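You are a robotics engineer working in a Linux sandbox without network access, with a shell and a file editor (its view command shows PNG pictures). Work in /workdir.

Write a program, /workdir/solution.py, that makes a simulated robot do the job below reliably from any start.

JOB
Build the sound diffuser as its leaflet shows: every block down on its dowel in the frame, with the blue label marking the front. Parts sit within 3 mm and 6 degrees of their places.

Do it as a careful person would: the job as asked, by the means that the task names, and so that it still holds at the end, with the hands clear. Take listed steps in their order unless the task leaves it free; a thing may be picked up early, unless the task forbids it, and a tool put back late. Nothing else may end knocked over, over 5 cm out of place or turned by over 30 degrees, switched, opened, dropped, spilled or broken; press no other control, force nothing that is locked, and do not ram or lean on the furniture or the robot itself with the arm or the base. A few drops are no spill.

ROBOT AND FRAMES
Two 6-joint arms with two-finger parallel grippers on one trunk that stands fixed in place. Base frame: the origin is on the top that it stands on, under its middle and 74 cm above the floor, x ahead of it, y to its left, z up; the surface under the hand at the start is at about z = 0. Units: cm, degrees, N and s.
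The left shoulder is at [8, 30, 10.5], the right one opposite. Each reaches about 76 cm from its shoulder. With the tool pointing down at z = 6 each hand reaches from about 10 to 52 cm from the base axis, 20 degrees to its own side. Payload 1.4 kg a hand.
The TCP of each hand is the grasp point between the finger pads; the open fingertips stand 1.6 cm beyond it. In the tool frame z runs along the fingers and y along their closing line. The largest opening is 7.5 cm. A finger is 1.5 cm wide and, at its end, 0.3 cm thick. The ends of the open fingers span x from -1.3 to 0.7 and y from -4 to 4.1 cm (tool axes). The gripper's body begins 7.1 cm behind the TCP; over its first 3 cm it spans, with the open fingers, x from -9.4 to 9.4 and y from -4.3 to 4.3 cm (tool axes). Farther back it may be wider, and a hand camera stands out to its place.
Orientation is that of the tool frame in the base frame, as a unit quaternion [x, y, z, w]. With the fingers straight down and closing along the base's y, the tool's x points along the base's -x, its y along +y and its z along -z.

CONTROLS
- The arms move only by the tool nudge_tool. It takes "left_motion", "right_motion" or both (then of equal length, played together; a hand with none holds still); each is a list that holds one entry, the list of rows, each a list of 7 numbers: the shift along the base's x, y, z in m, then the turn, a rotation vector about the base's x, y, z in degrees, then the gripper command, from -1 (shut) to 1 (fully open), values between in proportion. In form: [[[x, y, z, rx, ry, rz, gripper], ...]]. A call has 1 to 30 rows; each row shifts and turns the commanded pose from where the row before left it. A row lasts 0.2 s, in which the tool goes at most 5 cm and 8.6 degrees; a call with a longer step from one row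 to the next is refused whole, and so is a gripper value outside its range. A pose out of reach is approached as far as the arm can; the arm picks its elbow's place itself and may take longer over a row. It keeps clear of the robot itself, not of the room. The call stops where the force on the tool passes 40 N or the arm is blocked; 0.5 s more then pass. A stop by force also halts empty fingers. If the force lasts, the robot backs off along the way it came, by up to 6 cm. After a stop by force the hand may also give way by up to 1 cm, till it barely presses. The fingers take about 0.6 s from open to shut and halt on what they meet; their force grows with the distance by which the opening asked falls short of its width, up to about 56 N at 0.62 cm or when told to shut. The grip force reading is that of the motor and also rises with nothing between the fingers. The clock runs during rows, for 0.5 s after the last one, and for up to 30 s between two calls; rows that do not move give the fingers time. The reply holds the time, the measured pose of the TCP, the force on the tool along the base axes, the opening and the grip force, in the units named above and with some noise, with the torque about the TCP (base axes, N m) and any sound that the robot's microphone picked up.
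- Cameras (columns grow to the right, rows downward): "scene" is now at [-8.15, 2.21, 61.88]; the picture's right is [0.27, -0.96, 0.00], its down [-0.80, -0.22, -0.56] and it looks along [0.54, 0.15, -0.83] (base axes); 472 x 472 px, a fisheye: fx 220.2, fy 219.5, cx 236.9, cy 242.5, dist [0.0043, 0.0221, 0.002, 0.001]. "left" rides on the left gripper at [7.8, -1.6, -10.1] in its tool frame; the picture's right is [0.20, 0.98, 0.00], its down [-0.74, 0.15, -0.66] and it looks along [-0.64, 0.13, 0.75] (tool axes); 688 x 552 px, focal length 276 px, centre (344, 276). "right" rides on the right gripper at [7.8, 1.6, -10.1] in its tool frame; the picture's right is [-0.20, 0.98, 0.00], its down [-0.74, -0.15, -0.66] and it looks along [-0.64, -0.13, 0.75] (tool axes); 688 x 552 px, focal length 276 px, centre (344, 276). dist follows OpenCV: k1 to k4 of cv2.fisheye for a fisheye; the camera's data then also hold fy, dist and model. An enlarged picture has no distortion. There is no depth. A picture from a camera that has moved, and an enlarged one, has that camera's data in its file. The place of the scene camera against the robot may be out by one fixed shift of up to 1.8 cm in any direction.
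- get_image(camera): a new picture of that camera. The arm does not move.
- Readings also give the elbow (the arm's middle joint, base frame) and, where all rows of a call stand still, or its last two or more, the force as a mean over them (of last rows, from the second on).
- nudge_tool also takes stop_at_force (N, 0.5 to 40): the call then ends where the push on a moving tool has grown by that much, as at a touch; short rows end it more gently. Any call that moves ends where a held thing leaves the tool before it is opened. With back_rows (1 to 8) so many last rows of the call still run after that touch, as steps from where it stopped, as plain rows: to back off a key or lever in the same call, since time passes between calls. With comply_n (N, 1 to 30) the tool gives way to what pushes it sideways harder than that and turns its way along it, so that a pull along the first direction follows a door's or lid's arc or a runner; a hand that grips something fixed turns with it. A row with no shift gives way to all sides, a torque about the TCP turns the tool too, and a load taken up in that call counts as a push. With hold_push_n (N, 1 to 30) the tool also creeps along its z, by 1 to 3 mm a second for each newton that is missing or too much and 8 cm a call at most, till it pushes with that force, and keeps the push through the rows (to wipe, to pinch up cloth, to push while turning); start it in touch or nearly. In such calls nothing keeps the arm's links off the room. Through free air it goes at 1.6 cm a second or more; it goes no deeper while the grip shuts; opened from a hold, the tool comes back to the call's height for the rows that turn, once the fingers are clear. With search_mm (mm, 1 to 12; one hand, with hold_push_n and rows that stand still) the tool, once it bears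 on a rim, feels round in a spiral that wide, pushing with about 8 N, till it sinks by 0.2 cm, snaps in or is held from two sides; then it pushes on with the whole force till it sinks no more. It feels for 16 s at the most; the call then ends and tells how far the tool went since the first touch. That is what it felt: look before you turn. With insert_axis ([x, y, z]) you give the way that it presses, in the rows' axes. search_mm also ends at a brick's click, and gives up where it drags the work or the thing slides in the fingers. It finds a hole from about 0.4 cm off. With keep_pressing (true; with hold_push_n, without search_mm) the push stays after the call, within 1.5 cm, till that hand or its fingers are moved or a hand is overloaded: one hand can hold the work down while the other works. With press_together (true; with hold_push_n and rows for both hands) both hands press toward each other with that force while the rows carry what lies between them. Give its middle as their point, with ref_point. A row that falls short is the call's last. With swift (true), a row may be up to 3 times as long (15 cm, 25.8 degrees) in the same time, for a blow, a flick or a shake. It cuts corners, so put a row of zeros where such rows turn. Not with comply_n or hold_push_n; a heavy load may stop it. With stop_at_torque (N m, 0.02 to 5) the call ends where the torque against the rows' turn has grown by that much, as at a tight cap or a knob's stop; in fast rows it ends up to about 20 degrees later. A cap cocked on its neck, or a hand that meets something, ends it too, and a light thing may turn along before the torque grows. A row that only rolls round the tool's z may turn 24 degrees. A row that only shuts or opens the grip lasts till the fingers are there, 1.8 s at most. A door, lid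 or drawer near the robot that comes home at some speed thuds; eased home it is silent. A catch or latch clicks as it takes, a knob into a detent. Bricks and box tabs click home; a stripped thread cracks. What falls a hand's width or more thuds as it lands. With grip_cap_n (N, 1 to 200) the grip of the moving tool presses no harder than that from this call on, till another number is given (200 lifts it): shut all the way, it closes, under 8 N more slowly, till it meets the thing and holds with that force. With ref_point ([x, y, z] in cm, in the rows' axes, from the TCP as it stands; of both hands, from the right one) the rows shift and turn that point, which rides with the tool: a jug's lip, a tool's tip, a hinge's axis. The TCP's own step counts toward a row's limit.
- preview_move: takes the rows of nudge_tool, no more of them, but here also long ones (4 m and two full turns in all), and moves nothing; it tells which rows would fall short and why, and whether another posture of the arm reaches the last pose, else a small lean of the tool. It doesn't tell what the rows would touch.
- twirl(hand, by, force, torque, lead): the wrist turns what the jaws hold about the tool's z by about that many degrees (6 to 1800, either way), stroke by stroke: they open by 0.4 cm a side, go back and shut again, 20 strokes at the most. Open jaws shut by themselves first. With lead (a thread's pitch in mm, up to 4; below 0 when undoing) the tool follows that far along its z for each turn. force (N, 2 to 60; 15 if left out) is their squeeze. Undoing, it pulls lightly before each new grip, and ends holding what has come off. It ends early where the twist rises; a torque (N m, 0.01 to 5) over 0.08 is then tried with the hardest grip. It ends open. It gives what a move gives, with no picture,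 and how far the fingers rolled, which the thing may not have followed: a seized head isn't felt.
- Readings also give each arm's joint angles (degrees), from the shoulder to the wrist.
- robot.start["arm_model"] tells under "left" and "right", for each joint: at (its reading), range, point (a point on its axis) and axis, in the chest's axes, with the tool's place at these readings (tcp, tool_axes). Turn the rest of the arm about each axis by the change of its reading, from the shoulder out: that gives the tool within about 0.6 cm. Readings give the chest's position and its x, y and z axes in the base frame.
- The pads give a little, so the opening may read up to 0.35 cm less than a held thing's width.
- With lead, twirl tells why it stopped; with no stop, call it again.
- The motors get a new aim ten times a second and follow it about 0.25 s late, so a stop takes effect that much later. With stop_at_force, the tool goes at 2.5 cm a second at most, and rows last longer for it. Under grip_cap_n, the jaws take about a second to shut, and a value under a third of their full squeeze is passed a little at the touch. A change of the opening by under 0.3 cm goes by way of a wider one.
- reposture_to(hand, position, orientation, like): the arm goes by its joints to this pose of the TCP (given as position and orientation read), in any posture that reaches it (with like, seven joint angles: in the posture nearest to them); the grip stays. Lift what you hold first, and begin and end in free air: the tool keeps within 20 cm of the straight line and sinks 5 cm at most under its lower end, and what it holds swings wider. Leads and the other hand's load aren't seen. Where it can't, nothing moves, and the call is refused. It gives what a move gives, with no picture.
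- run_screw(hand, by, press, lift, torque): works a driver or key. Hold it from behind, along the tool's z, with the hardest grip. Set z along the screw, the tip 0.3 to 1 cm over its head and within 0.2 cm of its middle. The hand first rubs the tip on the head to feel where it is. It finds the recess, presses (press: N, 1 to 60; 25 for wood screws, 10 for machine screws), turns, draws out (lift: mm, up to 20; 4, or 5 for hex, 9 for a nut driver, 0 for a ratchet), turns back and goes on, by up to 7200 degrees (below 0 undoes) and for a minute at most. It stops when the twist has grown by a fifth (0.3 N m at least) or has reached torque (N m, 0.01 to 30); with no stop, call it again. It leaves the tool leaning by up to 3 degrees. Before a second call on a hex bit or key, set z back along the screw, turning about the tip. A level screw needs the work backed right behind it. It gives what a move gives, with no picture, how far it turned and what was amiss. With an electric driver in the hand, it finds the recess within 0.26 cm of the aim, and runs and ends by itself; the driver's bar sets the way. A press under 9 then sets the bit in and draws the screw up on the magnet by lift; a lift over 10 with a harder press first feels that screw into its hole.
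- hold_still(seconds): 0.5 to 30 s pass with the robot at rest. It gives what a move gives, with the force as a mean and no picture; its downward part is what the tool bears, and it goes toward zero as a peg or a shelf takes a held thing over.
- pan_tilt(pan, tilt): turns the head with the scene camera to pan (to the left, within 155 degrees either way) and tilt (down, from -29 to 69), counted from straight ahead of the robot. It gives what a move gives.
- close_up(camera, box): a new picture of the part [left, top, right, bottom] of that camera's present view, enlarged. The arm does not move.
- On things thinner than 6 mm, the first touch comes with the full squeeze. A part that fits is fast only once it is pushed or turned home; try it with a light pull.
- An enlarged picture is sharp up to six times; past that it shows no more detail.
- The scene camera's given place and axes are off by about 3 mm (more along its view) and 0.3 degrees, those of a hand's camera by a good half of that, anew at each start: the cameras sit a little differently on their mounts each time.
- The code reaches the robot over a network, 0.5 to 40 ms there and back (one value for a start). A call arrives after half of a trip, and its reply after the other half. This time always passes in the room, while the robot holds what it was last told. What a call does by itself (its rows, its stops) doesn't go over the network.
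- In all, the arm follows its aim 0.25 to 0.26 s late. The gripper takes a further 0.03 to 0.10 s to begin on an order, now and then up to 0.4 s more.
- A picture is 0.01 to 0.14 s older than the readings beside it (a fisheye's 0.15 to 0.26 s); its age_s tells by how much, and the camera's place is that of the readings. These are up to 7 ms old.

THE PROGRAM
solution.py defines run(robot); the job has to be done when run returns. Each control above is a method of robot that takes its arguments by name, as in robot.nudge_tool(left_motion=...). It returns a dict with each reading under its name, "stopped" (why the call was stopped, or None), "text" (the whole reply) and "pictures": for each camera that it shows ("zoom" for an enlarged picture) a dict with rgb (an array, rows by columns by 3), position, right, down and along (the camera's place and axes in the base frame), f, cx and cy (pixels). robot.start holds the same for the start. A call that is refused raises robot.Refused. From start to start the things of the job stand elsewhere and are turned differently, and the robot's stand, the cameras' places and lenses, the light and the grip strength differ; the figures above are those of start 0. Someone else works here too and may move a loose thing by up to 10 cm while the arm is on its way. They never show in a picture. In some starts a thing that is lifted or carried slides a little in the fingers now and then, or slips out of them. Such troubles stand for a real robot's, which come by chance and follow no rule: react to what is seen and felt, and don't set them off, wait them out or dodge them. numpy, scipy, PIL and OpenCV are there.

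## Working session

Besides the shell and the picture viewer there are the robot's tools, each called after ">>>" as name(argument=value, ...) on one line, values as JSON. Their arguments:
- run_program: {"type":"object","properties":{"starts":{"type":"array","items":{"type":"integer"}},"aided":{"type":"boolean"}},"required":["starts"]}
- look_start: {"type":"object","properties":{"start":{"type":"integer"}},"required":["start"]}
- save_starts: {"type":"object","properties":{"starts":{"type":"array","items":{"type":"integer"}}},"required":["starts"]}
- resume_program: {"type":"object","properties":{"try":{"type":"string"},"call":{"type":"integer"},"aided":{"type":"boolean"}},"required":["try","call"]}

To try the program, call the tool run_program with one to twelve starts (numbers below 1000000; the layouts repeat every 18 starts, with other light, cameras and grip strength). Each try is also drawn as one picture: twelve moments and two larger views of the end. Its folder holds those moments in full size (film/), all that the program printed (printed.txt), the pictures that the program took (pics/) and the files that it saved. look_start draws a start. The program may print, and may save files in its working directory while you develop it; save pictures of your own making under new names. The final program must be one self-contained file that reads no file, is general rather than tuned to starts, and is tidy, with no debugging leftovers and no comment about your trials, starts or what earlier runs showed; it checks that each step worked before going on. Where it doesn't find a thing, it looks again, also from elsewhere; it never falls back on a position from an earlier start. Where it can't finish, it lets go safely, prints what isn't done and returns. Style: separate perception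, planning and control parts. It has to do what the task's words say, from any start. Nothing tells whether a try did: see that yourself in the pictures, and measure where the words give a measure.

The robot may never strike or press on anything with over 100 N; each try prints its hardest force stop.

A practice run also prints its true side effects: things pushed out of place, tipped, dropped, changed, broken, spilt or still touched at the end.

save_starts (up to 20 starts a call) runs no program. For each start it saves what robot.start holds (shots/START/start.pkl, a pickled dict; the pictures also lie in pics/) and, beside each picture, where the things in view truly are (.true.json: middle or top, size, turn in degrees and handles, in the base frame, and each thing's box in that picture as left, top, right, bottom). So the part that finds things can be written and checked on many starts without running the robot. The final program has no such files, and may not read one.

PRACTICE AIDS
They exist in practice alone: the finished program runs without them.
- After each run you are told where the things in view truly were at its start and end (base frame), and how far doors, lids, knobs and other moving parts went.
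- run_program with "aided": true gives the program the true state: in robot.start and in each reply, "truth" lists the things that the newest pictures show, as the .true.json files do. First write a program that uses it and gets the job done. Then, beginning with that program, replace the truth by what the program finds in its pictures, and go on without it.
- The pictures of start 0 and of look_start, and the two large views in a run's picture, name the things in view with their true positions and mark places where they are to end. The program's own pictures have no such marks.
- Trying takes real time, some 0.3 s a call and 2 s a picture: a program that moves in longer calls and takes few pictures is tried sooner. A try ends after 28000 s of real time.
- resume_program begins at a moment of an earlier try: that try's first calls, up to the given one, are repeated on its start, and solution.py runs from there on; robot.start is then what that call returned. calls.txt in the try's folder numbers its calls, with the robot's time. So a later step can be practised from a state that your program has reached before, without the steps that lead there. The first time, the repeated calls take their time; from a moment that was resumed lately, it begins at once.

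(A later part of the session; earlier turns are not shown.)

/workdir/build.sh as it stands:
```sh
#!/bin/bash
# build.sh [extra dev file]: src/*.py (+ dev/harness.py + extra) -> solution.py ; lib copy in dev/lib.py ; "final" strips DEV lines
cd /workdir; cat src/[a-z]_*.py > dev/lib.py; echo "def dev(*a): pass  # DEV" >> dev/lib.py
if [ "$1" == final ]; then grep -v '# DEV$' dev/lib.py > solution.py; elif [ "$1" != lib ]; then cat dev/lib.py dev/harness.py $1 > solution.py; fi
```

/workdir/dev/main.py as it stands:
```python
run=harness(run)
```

>>> run_program(starts=[1008,1010,1011,1013,1014,1015,1017,1019,1020,1022,1024,1025])

```text
start 1008: the program ran to its end; ended at 1218 s after 958 calls; force stops 0; side effects: none; picture: runs/023_start1008/film.png
truly, at the start (base frame, cm): diffuser frame middle [38.4, 19.6, 1.3], turned -94.0 degrees; diffuser block middle [46.2, 36.4, 3.4], turned -77.0 degrees; diffuser block middle [21.8, 53.8, 1.4], turned 26.0 degrees; diffuser block middle [38.8, 3.8, 4.4], turned -105.0 degrees; diffuser block middle [46.6, 3.1, 2.4], turned -74.0 degrees; diffuser block middle [18.0, -4.0, 4.4], turned -71.0 degrees; diffuser block middle [38.2, -3.8, 2.4], turned -85.0 degrees; diffuser block middle [20.7, 3.2, 4.4], turned -70.0 degrees; diffuser block middle [24.7, -3.6, 1.4], turned 124.0 degrees; diffuser block middle [23.3, 26.0, 3.4], turned -90.0 degrees; diffuser block middle [31.2, 35.9, 1.4], turned -73.0 degrees; diffuser block middle [18.4, 34.7, 4.4], turned -76.0 degrees; diffuser block middle [46.5, 42.9, 2.4], turned -124.0 degrees; diffuser block middle [16.4, 41.6, 3.4], turned -83.0 degrees; diffuser block middle [25.9, -13.5, 1.4], turned -117.0 degrees; diffuser block middle [26.3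, 42.2, 3.4], turned -106.0 degrees
truly, at the end (base frame, cm): diffuser frame middle [38.4, 19.6, 1.3], turned -94.0 degrees; diffuser block middle [40.1, 15.6, 4.6], turned -90.0 degrees; diffuser block middle [36.2, 15.9, 2.6], turned 177.0 degrees; diffuser block middle [44.2, 19.2, 5.6], turned -94.0 degrees; diffuser block middle [44.0, 15.4, 3.6], turned -93.0 degrees; diffuser block middle [32.4, 16.1, 5.6], turned -4.0 degrees; diffuser block middle [36.7, 23.6, 3.6], turned -4.0 degrees; diffuser block middle [43.7, 11.6, 5.6], turned -3.0 degrees; diffuser block middle [33.2, 27.7, 2.6], turned 177.0 degrees; diffuser block middle [44.7, 27.0, 4.6], turned -3.0 degrees; diffuser block middle [40.3, 19.5, 2.6], turned -4.0 degrees; diffuser block middle [40.6, 23.3, 5.6], turned 176.0 degrees; diffuser block middle [32.1, 12.3, 3.6], turned 176.0 degrees; diffuser block middle [36.0, 12.0, 4.6], turned 176.0 degrees; diffuser block middle [44.4, 23.1, 2.6], turned -94.0 degrees; diffuser block middle [32.9, 23.8, 4.6], turned 176.0 degrees
The diffuser is complete.

start 1010: the program ran to its end; ended at 1501 s after 1135 calls; force stops 0; side effects: none; picture: runs/023_start1010/film.png
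truly, at the start (base frame, cm): diffuser frame middle [36.4, 9.9, 1.3], turned -96.0 degrees; diffuser block middle [50.2, 28.6, 3.4], turned -115.0 degrees; diffuser block middle [25.6, 45.2, 1.4], turned -70.0 degrees; diffuser block middle [41.0, -7.8, 4.4], turned -66.0 degrees; diffuser block middle [47.8, -9.2, 2.4], turned -90.0 degrees; diffuser block middle [14.4, -10.6, 4.4], turned -126.0 degrees; diffuser block middle [38.2, -14.7, 2.4], turned -96.0 degrees; diffuser block middle [20.1, 0.6, 4.4], turned 88.0 degrees; diffuser block middle [25.7, -13.0, 1.4], turned -68.0 degrees; diffuser block middle [30.4, 26.1, 3.4], turned -100.0 degrees; diffuser block middle [35.3, 35.5, 1.4], turned 162.0 degrees; diffuser block middle [19.0, 16.8, 4.4], turned -76.0 degrees; diffuser block middle [48.2, 35.9, 2.4], turned 159.0 degrees; diffuser block middle [14.7, 32.3, 3.4], turned -65.0 degrees; diffuser block middle [18.8, -20.0, 1.4], turned -115.0 degrees; diffuser block middle [23.3, 36.0, 3.4], turned -68.0 degrees
truly, at the end (base frame, cm): diffuser frame middle [36.4, 9.9, 1.3], turned -96.0 degrees; diffuser block middle [33.7, 2.4, 4.6], turned -95.0 degrees; diffuser block middle [34.1, 6.3, 2.6], turned 175.0 degrees; diffuser block middle [42.1, 9.4, 5.6], turned -6.0 degrees; diffuser block middle [34.8, 14.0, 3.6], turned -5.0 degrees; diffuser block middle [38.7, 13.6, 5.6], turned -4.0 degrees; diffuser block middle [29.8, 2.8, 3.6], turned -95.0 degrees; diffuser block middle [30.3, 6.7, 5.6], turned 175.0 degrees; diffuser block middle [38.2, 9.7, 2.6], turned -6.0 degrees; diffuser block middle [37.9, 5.9, 4.6], turned -95.0 degrees; diffuser block middle [42.5, 13.3, 2.6], turned 175.0 degrees; diffuser block middle [41.4, 1.7,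 5.6], turned -95.0 degrees; diffuser block middle [41.8, 5.5, 3.6], turned 84.0 degrees; diffuser block middle [34.4, 10.2, 4.6], turned -6.0 degrees; diffuser block middle [31.3, 18.2, 2.6], turned 83.0 degrees; diffuser block middle [42.9, 17.1, 4.6], turned -5.0 degrees
Looking again: the block is not between the fingers.
The diffuser is complete.

start 1011: the program ran to its end; ended at 1540 s after 1223 calls; force stops 0; side effects: none; picture: runs/023_start1011/film.png
truly, at the start (base frame, cm): diffuser frame middle [40.1, 9.9, 1.3], turned 166.0 degrees; diffuser block middle [48.4, 25.5, 3.4], turned -174.0 degrees; diffuser block middle [20.0, 44.0, 1.4], turned -97.0 degrees; diffuser block middle [39.0, -7.8, 4.4], turned -90.0 degrees; diffuser block middle [48.9, -6.9, 2.4], turned 150.0 degrees; diffuser block middle [24.3, -16.2, 4.4], turned -72.0 degrees; diffuser block middle [39.4, -17.9, 2.4], turned -62.0 degrees; diffuser block middle [24.6, -9.5, 4.4], turned -96.0 degrees; diffuser block middle [30.9, -15.7, 1.4], turned -108.0 degrees; diffuser block middle [32.5, 27.5, 3.4], turned -71.0 degrees; diffuser block middle [35.9, 34.2, 1.4], turned 154.0 degrees; diffuser block middle [16.2, 17.2, 4.4], turned 76.0 degrees; diffuser block middle [53.2, 32.3, 2.4], turned -57.0 degrees; diffuser block middle [21.0, 32.6, 3.4], turned -85.0 degrees; diffuser block middle [15.7, -18.9, 1.4], turned -99.0 degrees; diffuser block middle [26.9, 34.4, 3.4], turned -77.0 degrees
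truly, at the end (base frame, cm): diffuser frame middle [40.1, 9.9, 1.3], turned 166.0 degrees; diffuser block middle [33.1, 13.7, 4.6], turned 166.0 degrees; diffuser block middle [32.1, 9.9, 2.6], turned 166.0 degrees; diffuser block middle [43.3, 7.1, 5.6], turned -14.0 degrees; diffuser block middle [47.1, 6.2, 3.6], turned 166.0 degrees; diffuser block middle [48.0, 9.9, 5.6], turned -12.0 degrees; diffuser block middle [34.9, 5.3, 3.6], turned -14.0 degrees; diffuser block middle [37.8, 16.5, 5.6], turned -14.0 degrees; diffuser block middle [49.0, 13.6, 2.6], turned -103.0 degrees; diffuser block middle [35.9, 9.0, 4.6], turned -104.0 degrees; diffuser block middle [42.4, 3.4, 2.6], turned -14.0 degrees; diffuser block middle [38.7, 4.3, 5.6], turned 76.0 degrees; diffuser block middle [34.0, 17.4, 3.6], turned -104.0 degrees; diffuser block middle [45.3, 14.6, 4.6], turned -104.0 degrees; diffuser block middle [36.8, 12.7, 2.6], turned -13.0 degrees; diffuser block middle [40.5, 11.8, 4.6], turned -103.0 degrees
Looking again: the block is not between the fingers.
Looking again: the block lies otherwise than it seemed.
The diffuser is complete.

start 1013: the program ran to its end; ended at 1350 s after 1034 calls; force stops 0; side effects: none; picture: runs/023_start1013/film.png
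truly, at the start (base frame, cm): diffuser frame middle [42.4, 8.8, 1.3], turned -96.0 degrees; diffuser block middle [46.7, 26.0, 3.4], turned -5.0 degrees; diffuser block middle [31.1, 45.1, 1.4], turned -124.0 degrees; diffuser block middle [40.4, -7.8, 4.4], turned -82.0 degrees; diffuser block middle [50.0, -7.2, 2.4], turned -102.0 degrees; diffuser block middle [15.2, -2.9, 4.4], turned -71.0 degrees; diffuser block middle [45.7, -15.8, 2.4], turned -86.0 degrees; diffuser block middle [27.1, -1.2, 4.4], turned -84.0 degrees; diffuser block middle [22.5, -10.2, 1.4], turned -143.0 degrees; diffuser block middle [31.2, 26.7, 3.4], turned -69.0 degrees; diffuser block middle [38.1, 28.8, 1.4], turned -94.0 degrees; diffuser block middle [13.0, 16.0, 4.4], turned -88.0 degrees; diffuser block middle [46.9, 37.5, 2.4], turned -135.0 degrees; diffuser block middle [19.4, 24.8, 3.4], turned -105.0 degrees; diffuser block middle [13.3, -16.3, 1.4], turned -71.0 degrees; diffuser block middle [25.2, 32.3, 3.4], turned -91.0 degrees
truly, at the end (base frame, cm): diffuser frame middle [42.4, 8.8, 1.3], turned -96.0 degrees; diffuser block middle [39.6, 1.4, 4.6], turned -4.0 degrees; diffuser block middle [44.3, 8.6, 2.6], turned 174.0 degrees; diffuser block middle [47.3, 0.5, 5.6], turned -95.0 degrees; diffuser block middle [47.7, 4.4, 3.6], turned 174.0 degrees; diffuser block middle [41.4, 16.7, 5.6], turned -6.0 degrees; diffuser block middle [35.8, 1.8, 3.6], turned 84.0 degrees; diffuser block middle [36.2, 5.6, 5.6], turned -96.0 degrees; diffuser block middle [40.0, 5.2, 2.6], turned -96.0 degrees; diffuser block middle [37.0, 13.3, 4.6], turned -96.0 degrees; diffuser block middle [48.6, 12.0, 2.6], turned -97.0 degrees; diffuser block middle [44.8, 12.4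, 5.6], turned -97.0 degrees; diffuser block middle [36.6, 9.5, 3.6], turned 173.0 degrees; diffuser block middle [43.9, 4.8, 4.6], turned -6.0 degrees; diffuser block middle [43.4, 1.0, 2.6], turned -5.0 degrees; diffuser block middle [49.0, 15.9, 4.6], turned 174.0 degrees
The diffuser is complete.

start 1014: the program ran to its end; ended at 1253 s after 975 calls; force stops 0; side effects: none; picture: runs/023_start1014/film.png
truly, at the start (base frame, cm): diffuser frame middle [38.9, 38.3, 1.3], turned -82.0 degrees; diffuser block middle [50.2, 55.2, 3.4], turned -103.0 degrees; diffuser block middle [13.3, 59.2, 1.4], turned -63.0 degrees; diffuser block middle [39.7, 21.8, 4.4], turned -80.0 degrees; diffuser block middle [49.8, 22.1, 2.4], turned -65.0 degrees; diffuser block middle [21.2, 14.1, 4.4], turned -71.0 degrees; diffuser block middle [39.8, 11.8, 2.4], turned -93.0 degrees; diffuser block middle [29.6, 17.1, 1.4], turned -106.0 degrees; diffuser block middle [21.3, 53.1, 3.4], turned -91.0 degrees; diffuser block middle [31.9, 61.6, 1.4], turned -34.0 degrees; diffuser block middle [13.6, 47.8, 4.4], turned -32.0 degrees; diffuser block middle [47.6, 62.6, 2.4], turned -91.0 degrees; diffuser block middle [24.3, 59.2, 3.4], turned -63.0 degrees; diffuser block middle [24.9, 3.4, 1.4], turned -104.0 degrees; diffuser block middle [30.9, 68.3, 3.4], turned 118.0 degrees; diffuser block middle [34.7, 4.0, 1.4], turned -109.0 degrees
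truly, at the end (base frame, cm): diffuser frame middle [38.9, 38.3, 1.3], turned -82.0 degrees; diffuser block middle [37.0, 38.0, 4.6], turned -82.0 degrees; diffuser block middle [37.5, 34.2, 2.6], turned -172.0 degrees; diffuser block middle [44.6, 39.1, 5.6], turned -83.0 degrees; diffuser block middle [39.8, 46.2, 3.6], turned 7.0 degrees; diffuser block middle [33.7, 33.8, 5.6], turned 9.0 degrees; diffuser block middle [33.2, 37.5, 3.6], turned 8.0 degrees; diffuser block middle [40.3, 42.4, 5.6], turned 97.0 degrees; diffuser block middle [41.8, 30.9, 2.6], turned -173.0 degrees; diffuser block middle [38.0, 30.4, 4.6], turned -173.0 degrees; diffuser block middle [32.1, 45.2, 2.6], turned 8.0 degrees; diffuser block middle [36.0, 45.7, 5.6], turned -82.0 degrees; diffuser block middle [36.5, 41.8, 3.6], turned -83.0 degrees; diffuser block middle [41.3, 34.8, 4.6], turned -82.0 degrees; diffuser block middle [44.1, 42.9, 2.6], turned 7.0 degrees; diffuser block middle [43.6, 46.8, 4.6], turned 98.0 degrees
The diffuser is complete.

start 1015: the program ran to its end; ended at 1253 s after 974 calls; force stops 0; side effects: none; picture: runs/023_start1015/film.png
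truly, at the start (base frame, cm): diffuser frame middle [38.1, 3.9, 1.3], turned -89.0 degrees; diffuser block middle [47.8, 19.2, 3.4], turned -57.0 degrees; diffuser block middle [38.4, -12.7, 4.4], turned -97.0 degrees; diffuser block middle [46.3, -17.1, 2.4], turned -87.0 degrees; diffuser block middle [20.2, -18.8, 4.4], turned -77.0 degrees; diffuser block middle [40.7, -24.4, 2.4], turned -83.0 degrees; diffuser block middle [17.3, -1.0, 4.4], turned -109.0 degrees; diffuser block middle [30.6, -19.1, 1.4], turned -94.0 degrees; diffuser block middle [20.8, 8.6, 3.4], turned 44.0 degrees; diffuser block middle [36.7, 33.3, 1.4], turned -96.0 degrees; diffuser block middle [22.1, 19.2, 4.4], turned 98.0 degrees; diffuser block middle [47.1, 34.0, 2.4], turned -65.0 degrees; diffuser block middle [22.5, 27.7, 3.4], turned -101.0 degrees; diffuser block middle [21.5, -25.4, 1.4], turned -52.0 degrees; diffuser block middle [29.3, 21.5, 3.4], turned -87.0 degrees; diffuser block middle [31.0, -30.1, 1.4], turned -117.0 degrees
truly, at the end (base frame, cm): diffuser frame middle [38.1, 3.9, 1.3], turned -89.0 degrees; diffuser block middle [36.2, 3.8, 4.6], turned -89.0 degrees; diffuser block middle [32.2, 11.5, 2.6], turned -89.0 degrees; diffuser block middle [40.0, 7.7, 5.6], turned -90.0 degrees; diffuser block middle [36.2, 7.7, 3.6], turned -89.0 degrees; diffuser block middle [44.0, -3.7, 5.6], turned -90.0 degrees; diffuser block middle [44.0, 0.0, 3.6], turned -89.0 degrees; diffuser block middle [32.4, 0.0, 5.6], turned -90.0 degrees; diffuser block middle [40.0, 3.9, 2.6], turned -179.0 degrees; diffuser block middle [36.2, -3.9, 4.6], turned 0.0 degrees; diffuser block middle [43.8, 7.8, 2.6], turned -179.0 degrees; diffuser block middle [36.1,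 11.5, 5.6], turned 91.0 degrees; diffuser block middle [32.3, 3.8, 3.6], turned 180.0 degrees; diffuser block middle [43.8, 11.6, 4.6], turned -179.0 degrees; diffuser block middle [40.1, -3.8, 2.6], turned 91.0 degrees; diffuser block middle [32.3, 7.7, 4.6], turned -89.0 degrees
The diffuser is complete.

start 1017: the program ran to its end; ended at 1311 s after 1016 calls; force stops 0; side effects: none; picture: runs/023_start1017/film.png
truly, at the start (base frame, cm): diffuser frame middle [41.5, 14.4, 1.3], turned -94.0 degrees; diffuser block middle [51.7, 30.3, 3.4], turned 105.0 degrees; diffuser block middle [38.4, -1.5, 4.4], turned 77.0 degrees; diffuser block middle [48.5, -1.3, 2.4], turned -91.0 degrees; diffuser block middle [22.9, -8.5, 4.4], turned -99.0 degrees; diffuser block middle [40.8, -8.7, 2.4], turned -102.0 degrees; diffuser block middle [24.0, 1.6, 4.4], turned -61.0 degrees; diffuser block middle [39.5, -15.4, 1.4], turned -83.0 degrees; diffuser block middle [30.9, 32.4, 3.4], turned -136.0 degrees; diffuser block middle [26.8, 39.8, 1.4], turned -112.0 degrees; diffuser block middle [23.4, 26.1, 4.4], turned -116.0 degrees; diffuser block middle [52.4, 40.4, 2.4], turned -78.0 degrees; diffuser block middle [19.0, -19.3, 1.4], turned -64.0 degrees; diffuser block middle [33.7, 39.4, 3.4], turned -84.0 degrees; diffuser block middle [33.2, -14.9, 1.4], turned -118.0 degrees; diffuser block middle [47.2, -13.3, 3.4], turned -124.0 degrees
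truly, at the end (base frame, cm): diffuser frame middle [41.5, 14.4, 1.3], turned -94.0 degrees; diffuser block middle [47.8, 21.7, 4.6], turned 86.0 degrees; diffuser block middle [39.3, 10.7, 2.6], turned 86.0 degrees; diffuser block middle [46.8, 6.4, 5.6], turned 87.0 degrees; diffuser block middle [47.0, 10.2, 3.6], turned -3.0 degrees; diffuser block middle [40.1, 22.2, 5.6], turned -4.0 degrees; diffuser block middle [39.8, 18.4, 3.6], turned -4.0 degrees; diffuser block middle [47.3, 14.0, 5.6], turned -4.0 degrees; diffuser block middle [36.2, 22.5, 2.6], turned -94.0 degrees; diffuser block middle [43.2, 10.4, 4.6], turned 176.0 degrees; diffuser block middle [43.4, 14.3, 2.6], turned -94.0 degrees; diffuser block middle [43.7, 18.1, 5.6], turned 176.0 degrees; diffuser block middle [43.9, 21.9, 3.6], turned -94.0 degrees; diffuser block middle [36.0, 18.6, 4.6], turned 176.0 degrees; diffuser block middle [47.5, 17.9, 2.6], turned -4.0 degrees; diffuser block middle [39.0, 6.9, 4.6], turned 176.0 degrees
Looking again: the block is not where it was.
The diffuser is complete.

start 1019: the program ran to its end; ended at 1268 s after 984 calls; force stops 0; side effects: none; picture: runs/023_start1019/film.png
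truly, at the start (base frame, cm): diffuser frame middle [33.8, 8.3, 1.3], turned -9.0 degrees; diffuser block middle [50.6, 22.2, 3.4], turned -98.0 degrees; diffuser block middle [33.1, 38.3, 1.4], turned 113.0 degrees; diffuser block middle [41.7, -8.7, 4.4], turned -107.0 degrees; diffuser block middle [49.1, -10.3, 2.4], turned -100.0 degrees; diffuser block middle [16.5, -10.1, 4.4], turned -51.0 degrees; diffuser block middle [40.8, -21.0, 2.4], turned 24.0 degrees; diffuser block middle [17.3, 1.4, 4.4], turned -91.0 degrees; diffuser block middle [32.4, -16.1, 1.4], turned -120.0 degrees; diffuser block middle [28.9, 28.1, 3.4], turned -92.0 degrees; diffuser block middle [42.9, 32.5, 1.4], turned -83.0 degrees; diffuser block middle [17.3, 25.3, 4.4], turned -83.0 degrees; diffuser block middle [50.5, 29.6, 2.4], turned -121.0 degrees; diffuser block middle [21.9, -16.9, 1.4], turned -137.0 degrees; diffuser block middle [26.5, 34.5, 3.4], turned -89.0 degrees; diffuser block middle [39.3, -27.8, 1.4], turned -173.0 degrees
truly, at the end (base frame, cm): diffuser frame middle [33.8, 8.3, 1.3], turned -9.0 degrees; diffuser block middle [27.1, 15.2, 4.6], turned 171.0 degrees; diffuser block middle [41.7, 9.0, 2.6], turned 171.0 degrees; diffuser block middle [30.3, 10.8, 5.6], turned -98.0 degrees; diffuser block middle [29.7, 7.0, 3.6], turned -99.0 degrees; diffuser block middle [25.9, 7.6, 5.6], turned 81.0 degrees; diffuser block middle [32.8, 2.6, 3.6], turned 81.0 degrees; diffuser block middle [36.7, 2.0, 5.6], turned -99.0 degrees; diffuser block middle [37.3, 5.8, 2.6], turned -99.0 degrees; diffuser block middle [29.1, 3.2, 4.6], turned -100.0 degrees; diffuser block middle [30.9, 14.7, 2.6], turned 81.0 degrees; diffuser block middle [34.7, 14.0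, 5.6], turned -98.0 degrees; diffuser block middle [40.5, 1.4, 3.6], turned 171.0 degrees; diffuser block middle [33.5, 6.4, 4.6], turned -9.0 degrees; diffuser block middle [25.2, 3.8, 2.6], turned -99.0 degrees; diffuser block middle [37.9, 9.7, 4.6], turned 78.0 degrees
Looking again: the block is not where it was.
The diffuser is complete.

start 1020: the program ran to its end; ended at 1683 s after 1259 calls; force stops 0; side effects: none; picture: runs/023_start1020/film.png
truly, at the start (base frame, cm): diffuser frame middle [42.9, 8.6, 1.3], turned -89.0 degrees; diffuser block middle [52.3, 28.5, 3.4], turned -93.0 degrees; diffuser block middle [39.9, -6.9, 4.4], turned -95.0 degrees; diffuser block middle [49.6, -6.6, 2.4], turned -78.0 degrees; diffuser block middle [14.1, -4.2, 4.4], turned -68.0 degrees; diffuser block middle [41.0, -13.4, 2.4], turned -72.0 degrees; diffuser block middle [22.5, 0.1, 4.4], turned -57.0 degrees; diffuser block middle [40.8, -19.6, 1.4], turned -97.0 degrees; diffuser block middle [45.8, 26.3, 3.4], turned -95.0 degrees; diffuser block middle [35.0, 37.6, 1.4], turned -73.0 degrees; diffuser block middle [17.0, 26.0, 4.4], turned -134.0 degrees; diffuser block middle [50.9, 38.4, 2.4], turned -113.0 degrees; diffuser block middle [26.4, 28.5, 3.4], turned -99.0 degrees; diffuser block middle [18.7, -18.0, 1.4], turned -178.0 degrees; diffuser block middle [34.0, 30.5, 3.4], turned -107.0 degrees; diffuser block middle [32.9, -26.4, 1.4], turned -76.0 degrees
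truly, at the end (base frame, cm): diffuser frame middle [42.9, 8.6, 1.3], turned -89.0 degrees; diffuser block middle [41.1, 0.9, 4.6], turned -87.0 degrees; diffuser block middle [37.1, 16.2, 2.6], turned 91.0 degrees; diffuser block middle [44.8, 12.5, 5.6], turned -89.0 degrees; diffuser block middle [40.9, 12.4, 3.6], turned 1.0 degrees; diffuser block middle [48.7, 8.6, 5.6], turned 2.0 degrees; diffuser block middle [37.2, 0.8, 3.6], turned -88.0 degrees; diffuser block middle [37.2, 4.6, 5.6], turned 2.0 degrees; diffuser block middle [44.9, 8.7, 2.6], turned -178.0 degrees; diffuser block middle [48.6, 16.4, 4.6], turned -89.0 degrees; diffuser block middle [48.7, 12.6, 2.6], turned -178.0 degrees; diffuser block middle [48.9, 0.9, 5.6], turned -179.0 degrees; diffuser block middle [48.8, 4.8, 3.6], turned -88.0 degrees; diffuser block middle [37.1, 12.4, 4.6], turned -89.0 degrees; diffuser block middle [45.0, 0.9, 2.6], turned -179.0 degrees; diffuser block middle [44.9, 4.8, 4.6], turned 92.0 degrees
Looking again: the block is not where it was.
Looking again: the block is not between the fingers.
Looking again: the block is not between the fingers.
Looking again: the block lies otherwise than it seemed.
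The diffuser is complete.

start 1022: the program ran to its end; ended at 1317 s after 1021 calls; force stops 0; side effects: none; picture: runs/023_start1022/film.png
truly, at the start (base frame, cm): diffuser frame middle [34.6, 3.7, 1.3], turned -98.0 degrees; diffuser block middle [52.8, 20.5, 3.4], turned -87.0 degrees; diffuser block middle [21.5, 33.6, 1.4], turned -28.0 degrees; diffuser block middle [38.7, -12.8, 4.4], turned -77.0 degrees; diffuser block middle [45.5, -13.9, 2.4], turned -83.0 degrees; diffuser block middle [17.1, -14.8, 4.4], turned -96.0 degrees; diffuser block middle [39.9, -25.0, 2.4], turned 135.0 degrees; diffuser block middle [15.4, -4.4, 4.4], turned -73.0 degrees; diffuser block middle [25.1, -14.4, 1.4], turned -87.0 degrees; diffuser block middle [31.0, 23.1, 3.4], turned -64.0 degrees; diffuser block middle [40.1, 26.3, 1.4], turned -89.0 degrees; diffuser block middle [18.3, 16.0, 4.4], turned -81.0 degrees; diffuser block middle [50.6, 27.7, 2.4], turned -64.0 degrees; diffuser block middle [22.7, 22.4, 3.4], turned -118.0 degrees; diffuser block middle [14.1, -23.2, 1.4], turned -71.0 degrees; diffuser block middle [34.2, 30.2, 3.4], turned -77.0 degrees
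truly, at the end (base frame, cm): diffuser frame middle [34.6, 3.7, 1.3], turned -98.0 degrees; diffuser block middle [32.7, 4.0, 4.6], turned -97.0 degrees; diffuser block middle [32.2, 0.1, 2.6], turned -98.0 degrees; diffuser block middle [39.3, -4.7, 5.6], turned -7.0 degrees; diffuser block middle [33.2, 7.9, 3.6], turned -98.0 degrees; diffuser block middle [33.8, 11.7, 5.6], turned -8.0 degrees; diffuser block middle [27.8, -3.1, 3.6], turned 173.0 degrees; diffuser block middle [28.4, 0.7, 5.6], turned -98.0 degrees; diffuser block middle [35.4, -4.2, 2.6], turned -97.0 degrees; diffuser block middle [41.4, 10.6, 4.6], turned -98.0 degrees; diffuser block middle [40.9, 6.8, 2.6], turned -98.0 degrees; diffuser block middle [37.1, 7.3, 5.6], turned -8.0 degrees; diffuser block middle [37.6, 11.1, 3.6], turned -8.0 degrees; diffuser block middle [36.0, -0.4, 4.6], turned 173.0 degrees; diffuser block middle [29.9, 12.2, 2.6], turned 82.0 degrees; diffuser block middle [29.4, 8.4, 4.6], turned -98.0 degrees
The diffuser is complete.

start 1024: the program ran to its end; ended at 1449 s after 1088 calls; force stops 0; side effects: none; picture: runs/023_start1024/film.png
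truly, at the start (base frame, cm): diffuser frame middle [35.2, 9.3, 1.3], turned -86.0 degrees; diffuser block middle [46.8, 27.0, 3.4], turned -96.0 degrees; diffuser block middle [38.9, -8.4, 4.4], turned 44.0 degrees; diffuser block middle [45.4, -7.5, 2.4], turned 2.0 degrees; diffuser block middle [18.5, -9.1, 4.4], turned -92.0 degrees; diffuser block middle [42.1, -18.6, 2.4], turned -87.0 degrees; diffuser block middle [16.8, -1.5, 4.4], turned -120.0 degrees; diffuser block middle [28.4, -16.1, 1.4], turned -97.0 degrees; diffuser block middle [30.0, 24.6, 3.4], turned -95.0 degrees; diffuser block middle [40.3, 36.7, 1.4], turned -98.0 degrees; diffuser block middle [20.8, 28.4, 4.4], turned -130.0 degrees; diffuser block middle [47.0, 35.2, 2.4], turned -90.0 degrees; diffuser block middle [25.3, 35.1, 3.4], turned -76.0 degrees; diffuser block middle [27.6, -24.1, 1.4], turned -57.0 degrees; diffuser block middle [33.1, 34.1, 3.4], turned -81.0 degrees; diffuser block middle [38.0, -26.7, 1.4], turned 44.0 degrees
truly, at the end (base frame, cm): diffuser frame middle [35.2, 9.3, 1.3], turned -86.0 degrees; diffuser block middle [40.4, 17.4, 4.6], turned -84.0 degrees; diffuser block middle [41.6, 2.1, 5.6], turned 95.0 degrees; diffuser block middle [33.0, 13.0, 3.6], turned 95.0 degrees; diffuser block middle [36.9, 13.3, 5.6], turned 5.0 degrees; diffuser block middle [30.0, 1.2, 3.6], turned 5.0 degrees; diffuser block middle [29.7, 5.0, 5.6], turned -85.0 degrees; diffuser block middle [40.7, 13.6, 2.6], turned 5.0 degrees; diffuser block middle [33.9, 1.4, 4.6], turned -86.0 degrees; diffuser block middle [28.9, 16.5, 2.6], turned -176.0 degrees; diffuser block middle [32.7, 16.8, 5.6], turned -176.0 degrees; diffuser block middle [29.4, 8.9, 3.6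], turned 95.0 degrees; diffuser block middle [29.1, 12.7, 4.6], turned -86.0 degrees; diffuser block middle [37.7, 1.8, 2.6], turned 4.0 degrees; diffuser block middle [37.4, 5.6, 4.6], turned -85.0 degrees; diffuser block middle [37.1, 9.5, 2.6], turned 94.0 degrees
Looking again: the block is not where it was.
Looking again: the block is not between the fingers.
Looking again: the block lies otherwise than it seemed.
The diffuser is complete.

start 1025: the program ran to its end; ended at 421 s after 247 calls; force stops 0; side effects: none; picture: runs/023_start1025/film.png
truly, at the start (base frame, cm): diffuser frame middle [32.9, 1.5, 1.3], turned -170.0 degrees; diffuser block middle [47.0, 19.1, 3.4], turned -134.0 degrees; diffuser block middle [38.1, 33.4, 1.4], turned -143.0 degrees; diffuser block middle [38.2, -13.3, 4.4], turned -92.0 degrees; diffuser block middle [48.0, -14.5, 2.4], turned -81.0 degrees; diffuser block middle [21.0, -25.3, 4.4], turned -106.0 degrees; diffuser block middle [43.2, -25.6, 2.4], turned 151.0 degrees; diffuser block middle [15.0, -11.0, 4.4], turned -99.0 degrees; diffuser block middle [32.1, -20.4, 1.4], turned -119.0 degrees; diffuser block middle [30.6, 16.9, 3.4], turned -102.0 degrees; diffuser block middle [40.7, 25.8, 1.4], turned 154.0 degrees; diffuser block middle [24.8, 19.3, 4.4], turned -89.0 degrees; diffuser block middle [50.2, 27.7, 2.4], turned 63.0 degrees; diffuser block middle [15.2, 11.8, 3.4], turned -66.0 degrees; diffuser block middle [13.8, -27.3, 1.4], turned -91.0 degrees; diffuser block middle [31.8, 23.5, 3.4], turned -98.0 degrees
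truly, at the end (base frame, cm): 
Looking again: the block is not between the fingers.
Not done: no further cream block can be found and gripped; 16 of the blocks are not in the frame.
```

View /workdir/runs/023_start1025/film.png

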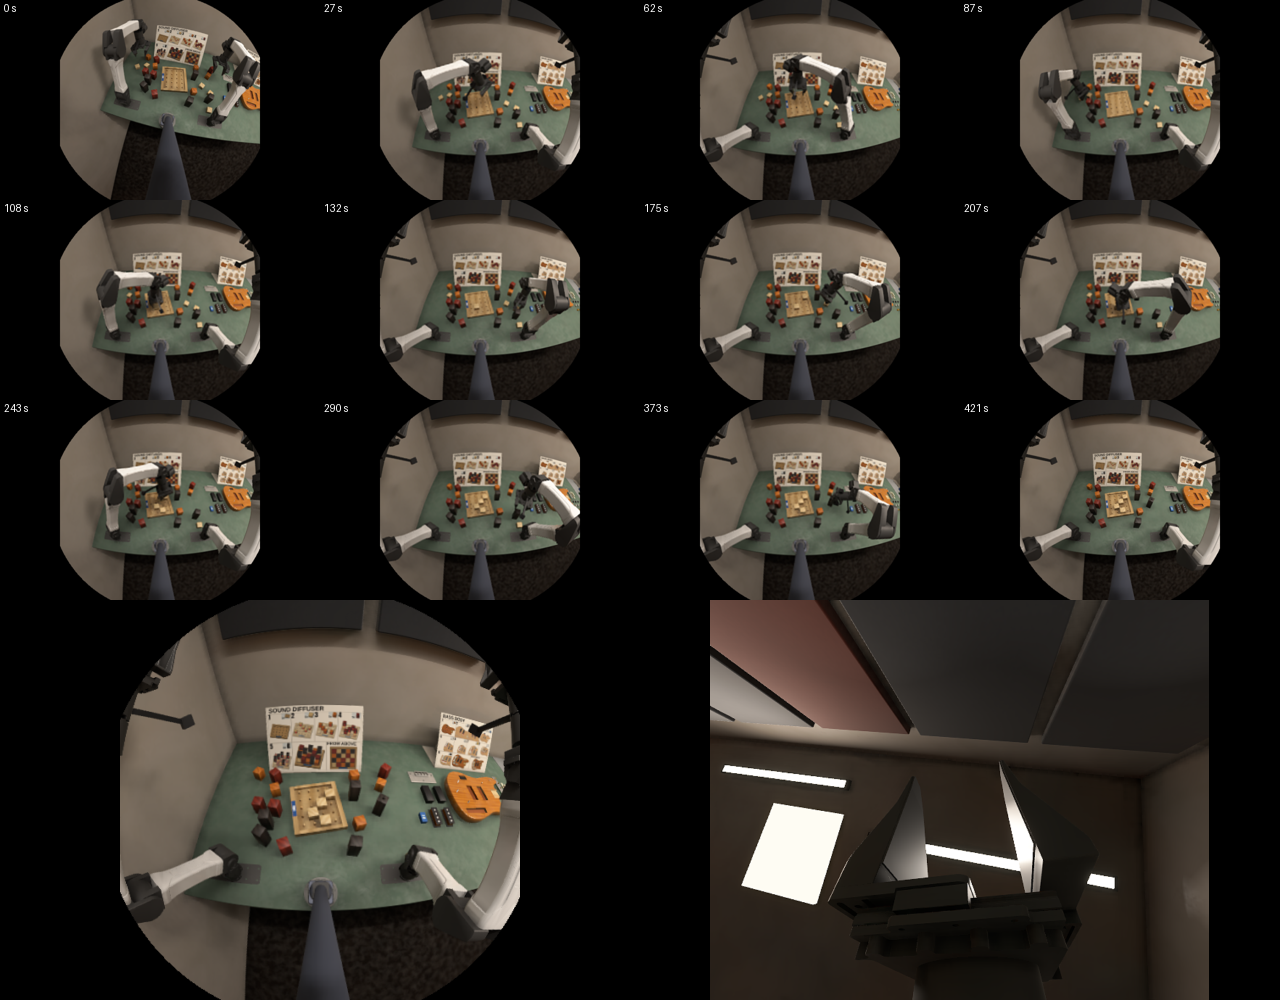

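```bash
cd /workdir && cp solution.py /tmp/final_023.py && cat runs/023_start1025/printed.txt; sed -n '150,250p' runs/023_start1025/calls.txt | cut -c1-70 | paste - - | cut -c1-150; ls runs/023_start1025/pics | grep png | tail -30 | tr '\n' ' '
```

```text
Looking again: the block is not between the fingers.
Not done: no further cream block can be found and gripped; 16 of the blocks are not in the frame.
150 245.2 s nudge_tool	151 245.3 s close_up
152 247.3 s nudge_tool	153 247.3 s close_up
154 248.1 s nudge_tool	155 248.8 s nudge_tool
156 249.6 s nudge_tool	157 250.5 s nudge_tool
158 250.6 s close_up	159 251.4 s nudge_tool
160 253.3 s nudge_tool	161 253.4 s close_up
162 255.4 s nudge_tool	163 255.4 s close_up
164 257.8 s nudge_tool	165 257.9 s close_up
166 258.7 s nudge_tool	167 259.4 s nudge_tool
168 260.2 s nudge_tool	169 262.1 s nudge_tool
170 262.2 s close_up	171 263.0 s nudge_tool
172 263.7 s nudge_tool	173 264.5 s nudge_tool
174 265.2 s nudge_tool	175 266.0 s nudge_tool
176 266.8 s nudge_tool	177 267.6 s nudge_tool
178 268.5 s nudge_tool	179 268.5 s close_up
180 269.9 s nudge_tool	181 271.9 s nudge_tool
182 278.5 s nudge_tool	183 278.6 s close_up
184 278.7 s close_up	185 289.8 s nudge_tool
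186 289.9 s close_up	187 291.5 s nudge_tool
188 294.2 s nudge_tool	189 295.4 s nudge_tool
190 295.4 s close_up	191 297.2 s nudge_tool
192 299.2 s nudge_tool	193 302.6 s nudge_tool
194 304.1 s nudge_tool	195 304.9 s nudge_tool
196 310.5 s nudge_tool	197 310.6 s close_up
198 310.8 s close_up	199 311.0 s close_up
200 311.1 s close_up	201 311.1 s close_up
202 311.2 s close_up	203 311.2 s close_up
204 311.2 s close_up	205 333.0 s nudge_tool
206 333.0 s get_image	207 343.7 s nudge_tool
208 353.0 s nudge_tool	209 354.4 s nudge_tool
210 354.4 s close_up	211 356.0 s nudge_tool
212 358.8 s nudge_tool	213 359.9 s nudge_tool
214 361.1 s nudge_tool	215 361.1 s close_up
216 362.4 s nudge_tool	217 363.5 s nudge_tool
218 364.6 s nudge_tool	219 366.0 s nudge_tool
220 368.0 s nudge_tool	221 373.2 s nudge_tool
222 373.3 s close_up	223 375.5 s nudge_tool
224 376.2 s nudge_tool	225 377.0 s nudge_tool
226 377.7 s nudge_tool	227 378.5 s nudge_tool
228 379.4 s nudge_tool	229 380.8 s nudge_tool
230 382.7 s nudge_tool	231 388.9 s nudge_tool
232 388.9 s close_up	233 389.1 s close_up
234 389.1 s close_up	235 390.5 s nudge_tool
236 392.8 s close_up	237 393.2 s close_up
238 393.2 s close_up	239 393.3 s close_up
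240 393.3 s close_up	241 393.4 s close_up
242 393.4 s close_up	243 412.3 s nudge_tool
244 412.4 s get_image	245 415.0 s nudge_tool
246 415.1 s get_image	247 421.3 s nudge_tool
197_zoom.png 206_zoom.png 211_zoom.png 212_zoom.png 215_zoom.png 219_zoom.png 227_zoom.png 228_zoom.png 229_zoom.png 230_zoom.png 231_zoom.png 232_zoom.png 233_zoom.png 234_zoom.png 237_right.png 242_zoom.png 247_zoom.png 255_zoom.png 265_zoom.png 266_zoom.png 267_zoom.png 269_zoom.png 270_zoom.png 272_zoom.png 273_zoom.png 274_zoom.png 275_zoom.png 276_zoom.png 278_right.png 281_right.png 
```

```bash
cd /workdir && python3 - <<'EOF'
import cv2,numpy as np
d='runs/023_start1025/pics/'
names='212_zoom 215_zoom 219_zoom 228_zoom 237_right 242_zoom 247_zoom 255_zoom 266_zoom 267_zoom 278_right 281_right'.split()
ims=[]
for n in names:
    im=cv2.imread(d+n+'.png');s=min(480/im.shape[1],360/im.shape[0]);im=cv2.resize(im,None,fx=s,fy=s,interpolation=cv2.INTER_AREA)
    c=np.zeros((360,480,3),np.uint8);c[:im.shape[0],:im.shape[1]]=im;cv2.putText(c,n,(5,20),0,0.6,(0,255,255),2);ims.append(c)
cv2.imwrite('v/a.png',np.vstack([np.hstack(ims[i:i+3]) for i in range(0,12,3)]))
EOF
```

```text
(no output)
```

View /workdir/v/a.png

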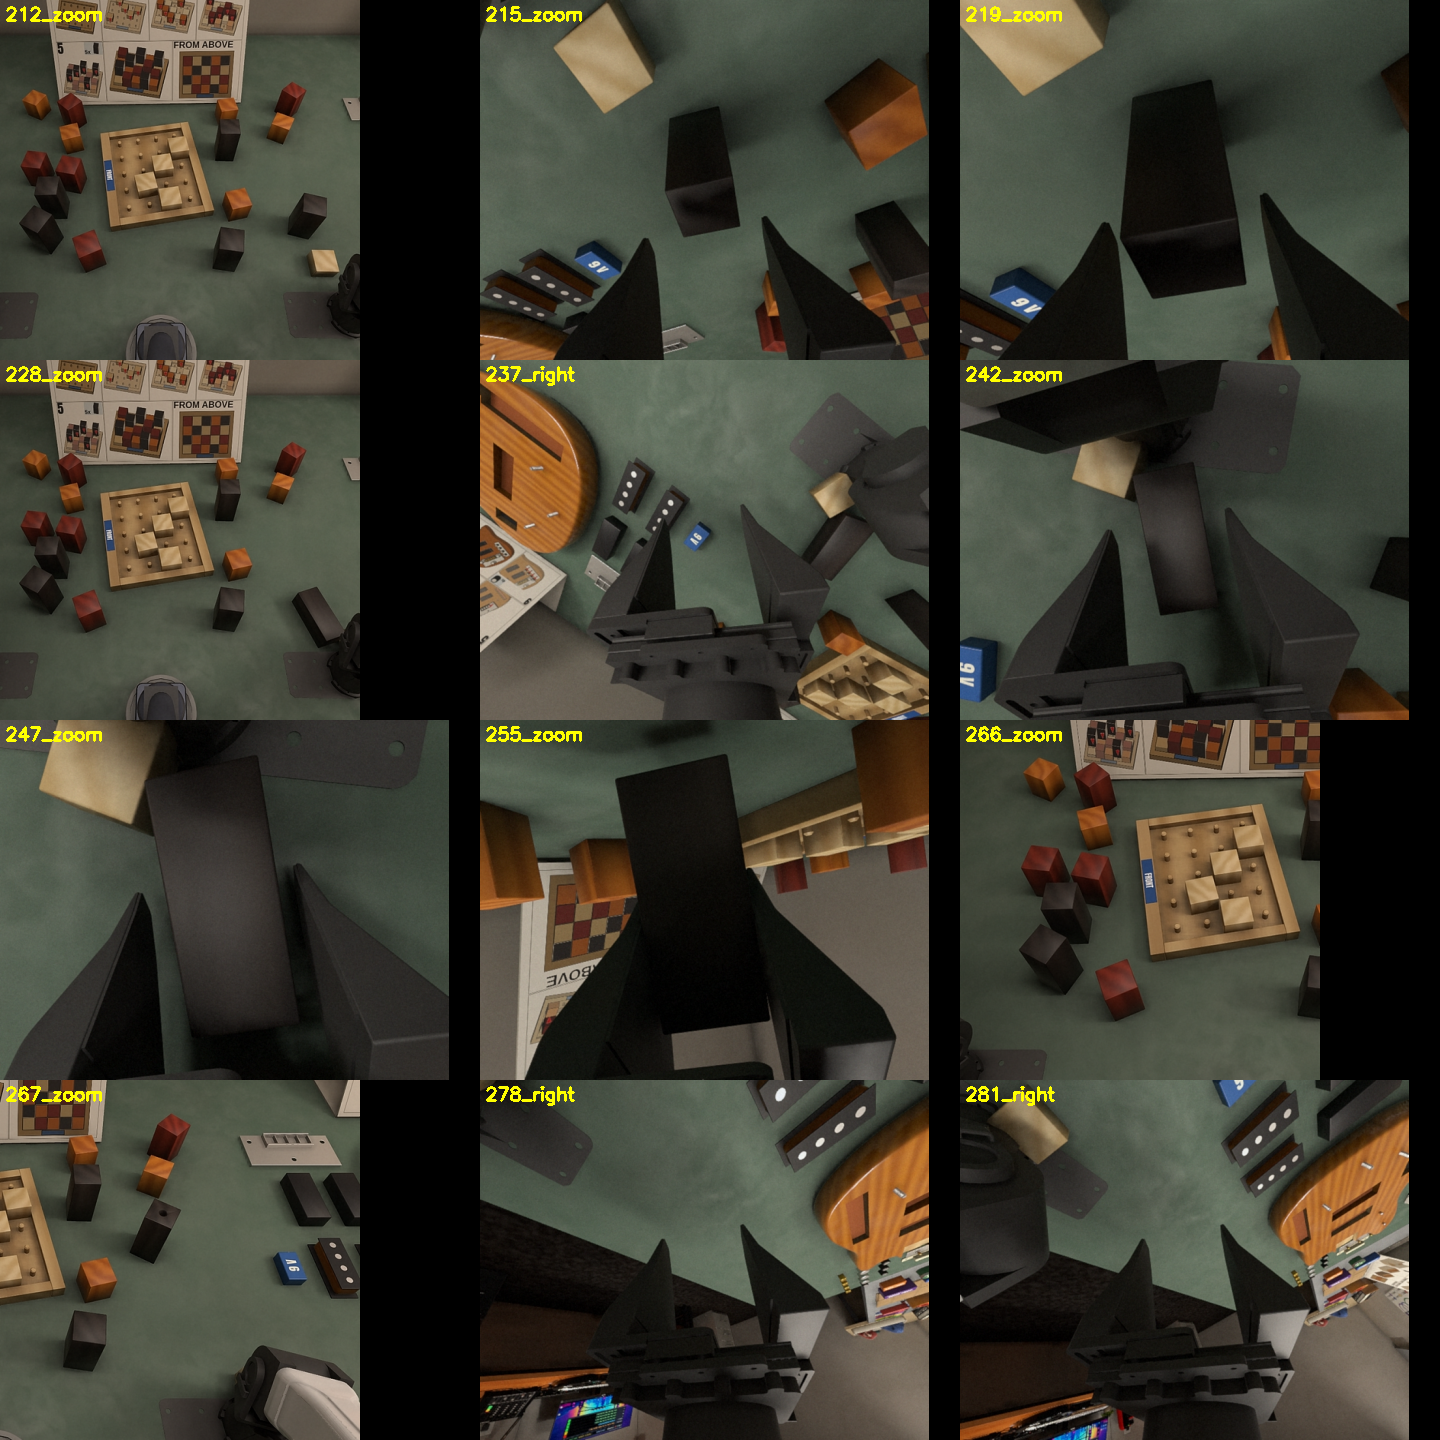

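```bash
cd /workdir && ./build.sh dev/main.py && echo built
```

```text
built
```

>>> run_program(starts=[1025])

```text
start 1025: the program ran to its end; ended at 1390 s after 1040 calls; force stops 0; side effects: none; picture: runs/024_start1025/film.png
truly, at the start (base frame, cm): diffuser frame middle [32.9, 1.5, 1.3], turned -170.0 degrees; diffuser block middle [47.0, 19.1, 3.4], turned -134.0 degrees; diffuser block middle [38.1, 33.4, 1.4], turned -143.0 degrees; diffuser block middle [38.2, -13.3, 4.4], turned -92.0 degrees; diffuser block middle [48.0, -14.5, 2.4], turned -81.0 degrees; diffuser block middle [21.0, -25.3, 4.4], turned -106.0 degrees; diffuser block middle [43.2, -25.6, 2.4], turned 151.0 degrees; diffuser block middle [15.0, -11.0, 4.4], turned -99.0 degrees; diffuser block middle [32.1, -20.4, 1.4], turned -119.0 degrees; diffuser block middle [30.6, 16.9, 3.4], turned -102.0 degrees; diffuser block middle [40.7, 25.8, 1.4], turned 154.0 degrees; diffuser block middle [24.8, 19.3, 4.4], turned -89.0 degrees; diffuser block middle [50.2, 27.7, 2.4], turned 63.0 degrees; diffuser block middle [15.2, 11.8, 3.4], turned -66.0 degrees; diffuser block middle [13.8, -27.3, 1.4], turned -91.0 degrees; diffuser block middle [31.8, 23.5, 3.4], turned -98.0 degrees
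truly, at the end (base frame, cm): diffuser frame middle [32.9, 1.5, 1.3], turned -170.0 degrees; diffuser block middle [29.5, -1.1, 4.6], turned -171.0 degrees; diffuser block middle [28.7, 2.8, 2.6], turned -79.0 degrees; diffuser block middle [40.1, 4.8, 5.6], turned -169.0 degrees; diffuser block middle [40.8, 0.9, 3.6], turned -170.0 degrees; diffuser block middle [26.3, -5.6, 5.6], turned 10.0 degrees; diffuser block middle [31.9, 7.2, 3.6], turned -80.0 degrees; diffuser block middle [33.9, -4.2, 5.6], turned -170.0 degrees; diffuser block middle [25.6, -1.7, 2.6], turned -170.0 degrees; diffuser block middle [32.6, 3.4, 4.6], turned -170.0 degrees; diffuser block middle [33.2, -0.4, 2.6], turned 10.0 degrees; diffuser block middle [28.1, 6.5, 5.6], turned -170.0 degrees; diffuser block middle [36.3, 4.0, 3.6], turned 11.0 degrees; diffuser block middle [25.0, 2.1, 4.6], turned -80.0 degrees; diffuser block middle [39.4, 8.5, 2.6], turned 100.0 degrees; diffuser block middle [35.7, 7.8, 4.6], turned -169.0 degrees
The diffuser is complete.
```

>>> resume_program(try="runs/023_start1025", call=231)

```text
start 1025: the program ran to its end; ended at 389 s after 0 calls; force stops 0; side effects: none; picture: runs/025_start1025/film.png
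truly, at the start (base frame, cm): diffuser frame middle [32.9, 1.5, 1.3], turned -170.0 degrees; diffuser block middle [47.0, 19.1, 3.4], turned -134.0 degrees; diffuser block middle [38.1, 33.4, 1.4], turned -143.0 degrees; diffuser block middle [38.2, -13.3, 4.4], turned -92.0 degrees; diffuser block middle [48.0, -14.5, 2.4], turned -81.0 degrees; diffuser block middle [21.0, -25.3, 4.4], turned -106.0 degrees; diffuser block middle [43.2, -25.6, 2.4], turned 151.0 degrees; diffuser block middle [15.0, -11.0, 4.4], turned -99.0 degrees; diffuser block middle [32.1, -20.4, 1.4], turned -119.0 degrees; diffuser block middle [30.6, 16.9, 3.4], turned -102.0 degrees; diffuser block middle [40.7, 25.8, 1.4], turned 154.0 degrees; diffuser block middle [24.8, 19.3, 4.4], turned -89.0 degrees; diffuser block middle [50.2, 27.7, 2.4], turned 63.0 degrees; diffuser block middle [15.2, 11.8, 3.4], turned -66.0 degrees; diffuser block middle [13.8, -27.3, 1.4], turned -91.0 degrees; diffuser block middle [31.8, 23.5, 3.4], turned -98.0 degrees
truly, at the end (base frame, cm): 
CRASH robot.start, hand) for hand in ("left", "right")]
            ~~~~~~~~^^^^^^^^^^^^^^^^^^^
  File "solution.py", line 467, in __init__
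    self.mount = inverse(self.home) @ camera_pose(start["pictures"][hand])
                                                  ~~~~~~~~~~~~~~~~~^^^^^^
KeyError: 'left'
```

```bash
cd /workdir && cat dev/main.py dev/harness.py | head -70; ls dev runs | tail -40 | tr '\n' ' '; cat runs/023_start1025/pics/237_right.json runs/023_start1025/pics/242_zoom.json | tr -d ' \n'
```

```text
run=harness(run)

import pickle, time, traceback
np.set_printoptions(suppress=True,precision=2,linewidth=200)
class Log:
    def __init__(s,robot):
        s.r=robot;s.start=robot.start;s.Refused=robot.Refused;s.log=[('start',{},s.strip(robot.start))]
    def strip(s,r):
        d=dict(r);d['pictures']={c:{k:v for k,v in p.items() if k!='rgb'} for c,p in r.get('pictures',{}).items()};d['fits']=[];return d
    def __getattr__(s,n):
        def f(**k):
            r=getattr(s.r,n)(**k); s.log.append((n,k,s.strip(r)))
            odd={a:b for a,b in r.items() if not(a.startswith(('left_','right_','chest','head')) or 'allow' in a or 'so far' in a or a in('t','text','pictures','truth','taken','zoom')) and b is not None}
            if odd and n!='close_up':dev('ODD',odd)
            return r
        return f
    def save(s): pickle.dump(s.log,open('log.pkl','wb'))
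LOG=None;DEVF=None
def dev(*a):
    print(len(LOG.log)-1,*a,file=DEVF,flush=True)
_fit_pose=fit_pose
def fit_pose(view,shape,guess,spread,blockers=(),pivot=None,search=True):
    f=_fit_pose(view,shape,guess,spread,blockers,pivot,search)
    if LOG:LOG.log[-1][2]['fits'].append(dict(cam=view.pose,boxes=[(b.pose,b.half) for b in shape.boxes],guess=guess,pose=f.pose,support=f.support,count=f.count,spread=spread,pivot=pivot,gain=view.gain,blockers=[(b.pose,b.half) for b in blockers] if view.size[0]==688 else []))
    return f
_next=Planner.next_step
def _ns(s,kind):
    w=s.world
    if LOG:LOG.log[-1][2]['state']=dict(kind=kind,frame=w.frame,pattern=w.pattern,seated=list(w.seated),loose=[(b.kind,b.pose,b.ends_known) for b in w.loose],errors=[a.errors for a in s.arms],room=dict(to_edge=w.room.to_edge,to_clutter=w.room.to_clutter),leaflet=(w.leaflet.panel,w.leaflet.scale,w.leaflet.box.pose,w.leaflet.box.half))
    return _next(s,kind)
Planner.next_step=_ns
def harness(main):
    def run(robot):
        global LOG,DEVF
        LOG=Log(robot);DEVF=open('dev.txt','w');t0=time.time()
        try:main(LOG)
        except Exception:dev(traceback.format_exc());print('CRASH',traceback.format_exc()[-300:])
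        finally:LOG.save();dev('real time',round(time.time()-t0),'cpu',round(time.process_time()))
    return run
018_start128 018_start133 018_start138 018_start143 018_start156 019_start17 020_start17 020_start35 021_start145 021_start146 021_start150 021_start151 021_start158 021_start161 021_start164 021_start174 021_start179 021_start197 022_start161 022_start176 022_start182 022_start186 022_start187 022_start215 022_start233 022_start251 023_start1008 023_start1010 023_start1011 023_start1013 023_start1014 023_start1015 023_start1017 023_start1019 023_start1020 023_start1022 023_start1024 023_start1025 024_start1025 025_start1025 {"position":[11.6,-42.35,27.29],"right":[-0.4889,0.8214,-0.2935],"down":[0.6942,0.5702,0.4395],"along":[0.5283,0.0112,-0.849],"f":275.8,"cx":344.0,"cy":276.0,"age_s":0.043}{"position":[13.3,-24.61,19.36],"right":[-0.0565,0.9871,-0.1494],"down":[0.9877,0.0772,0.1361],"along":[0.1459,-0.1398,-0.9793],"f":413.4,"cx":323.8,"cy":309.0,"age_s":0.036}
```

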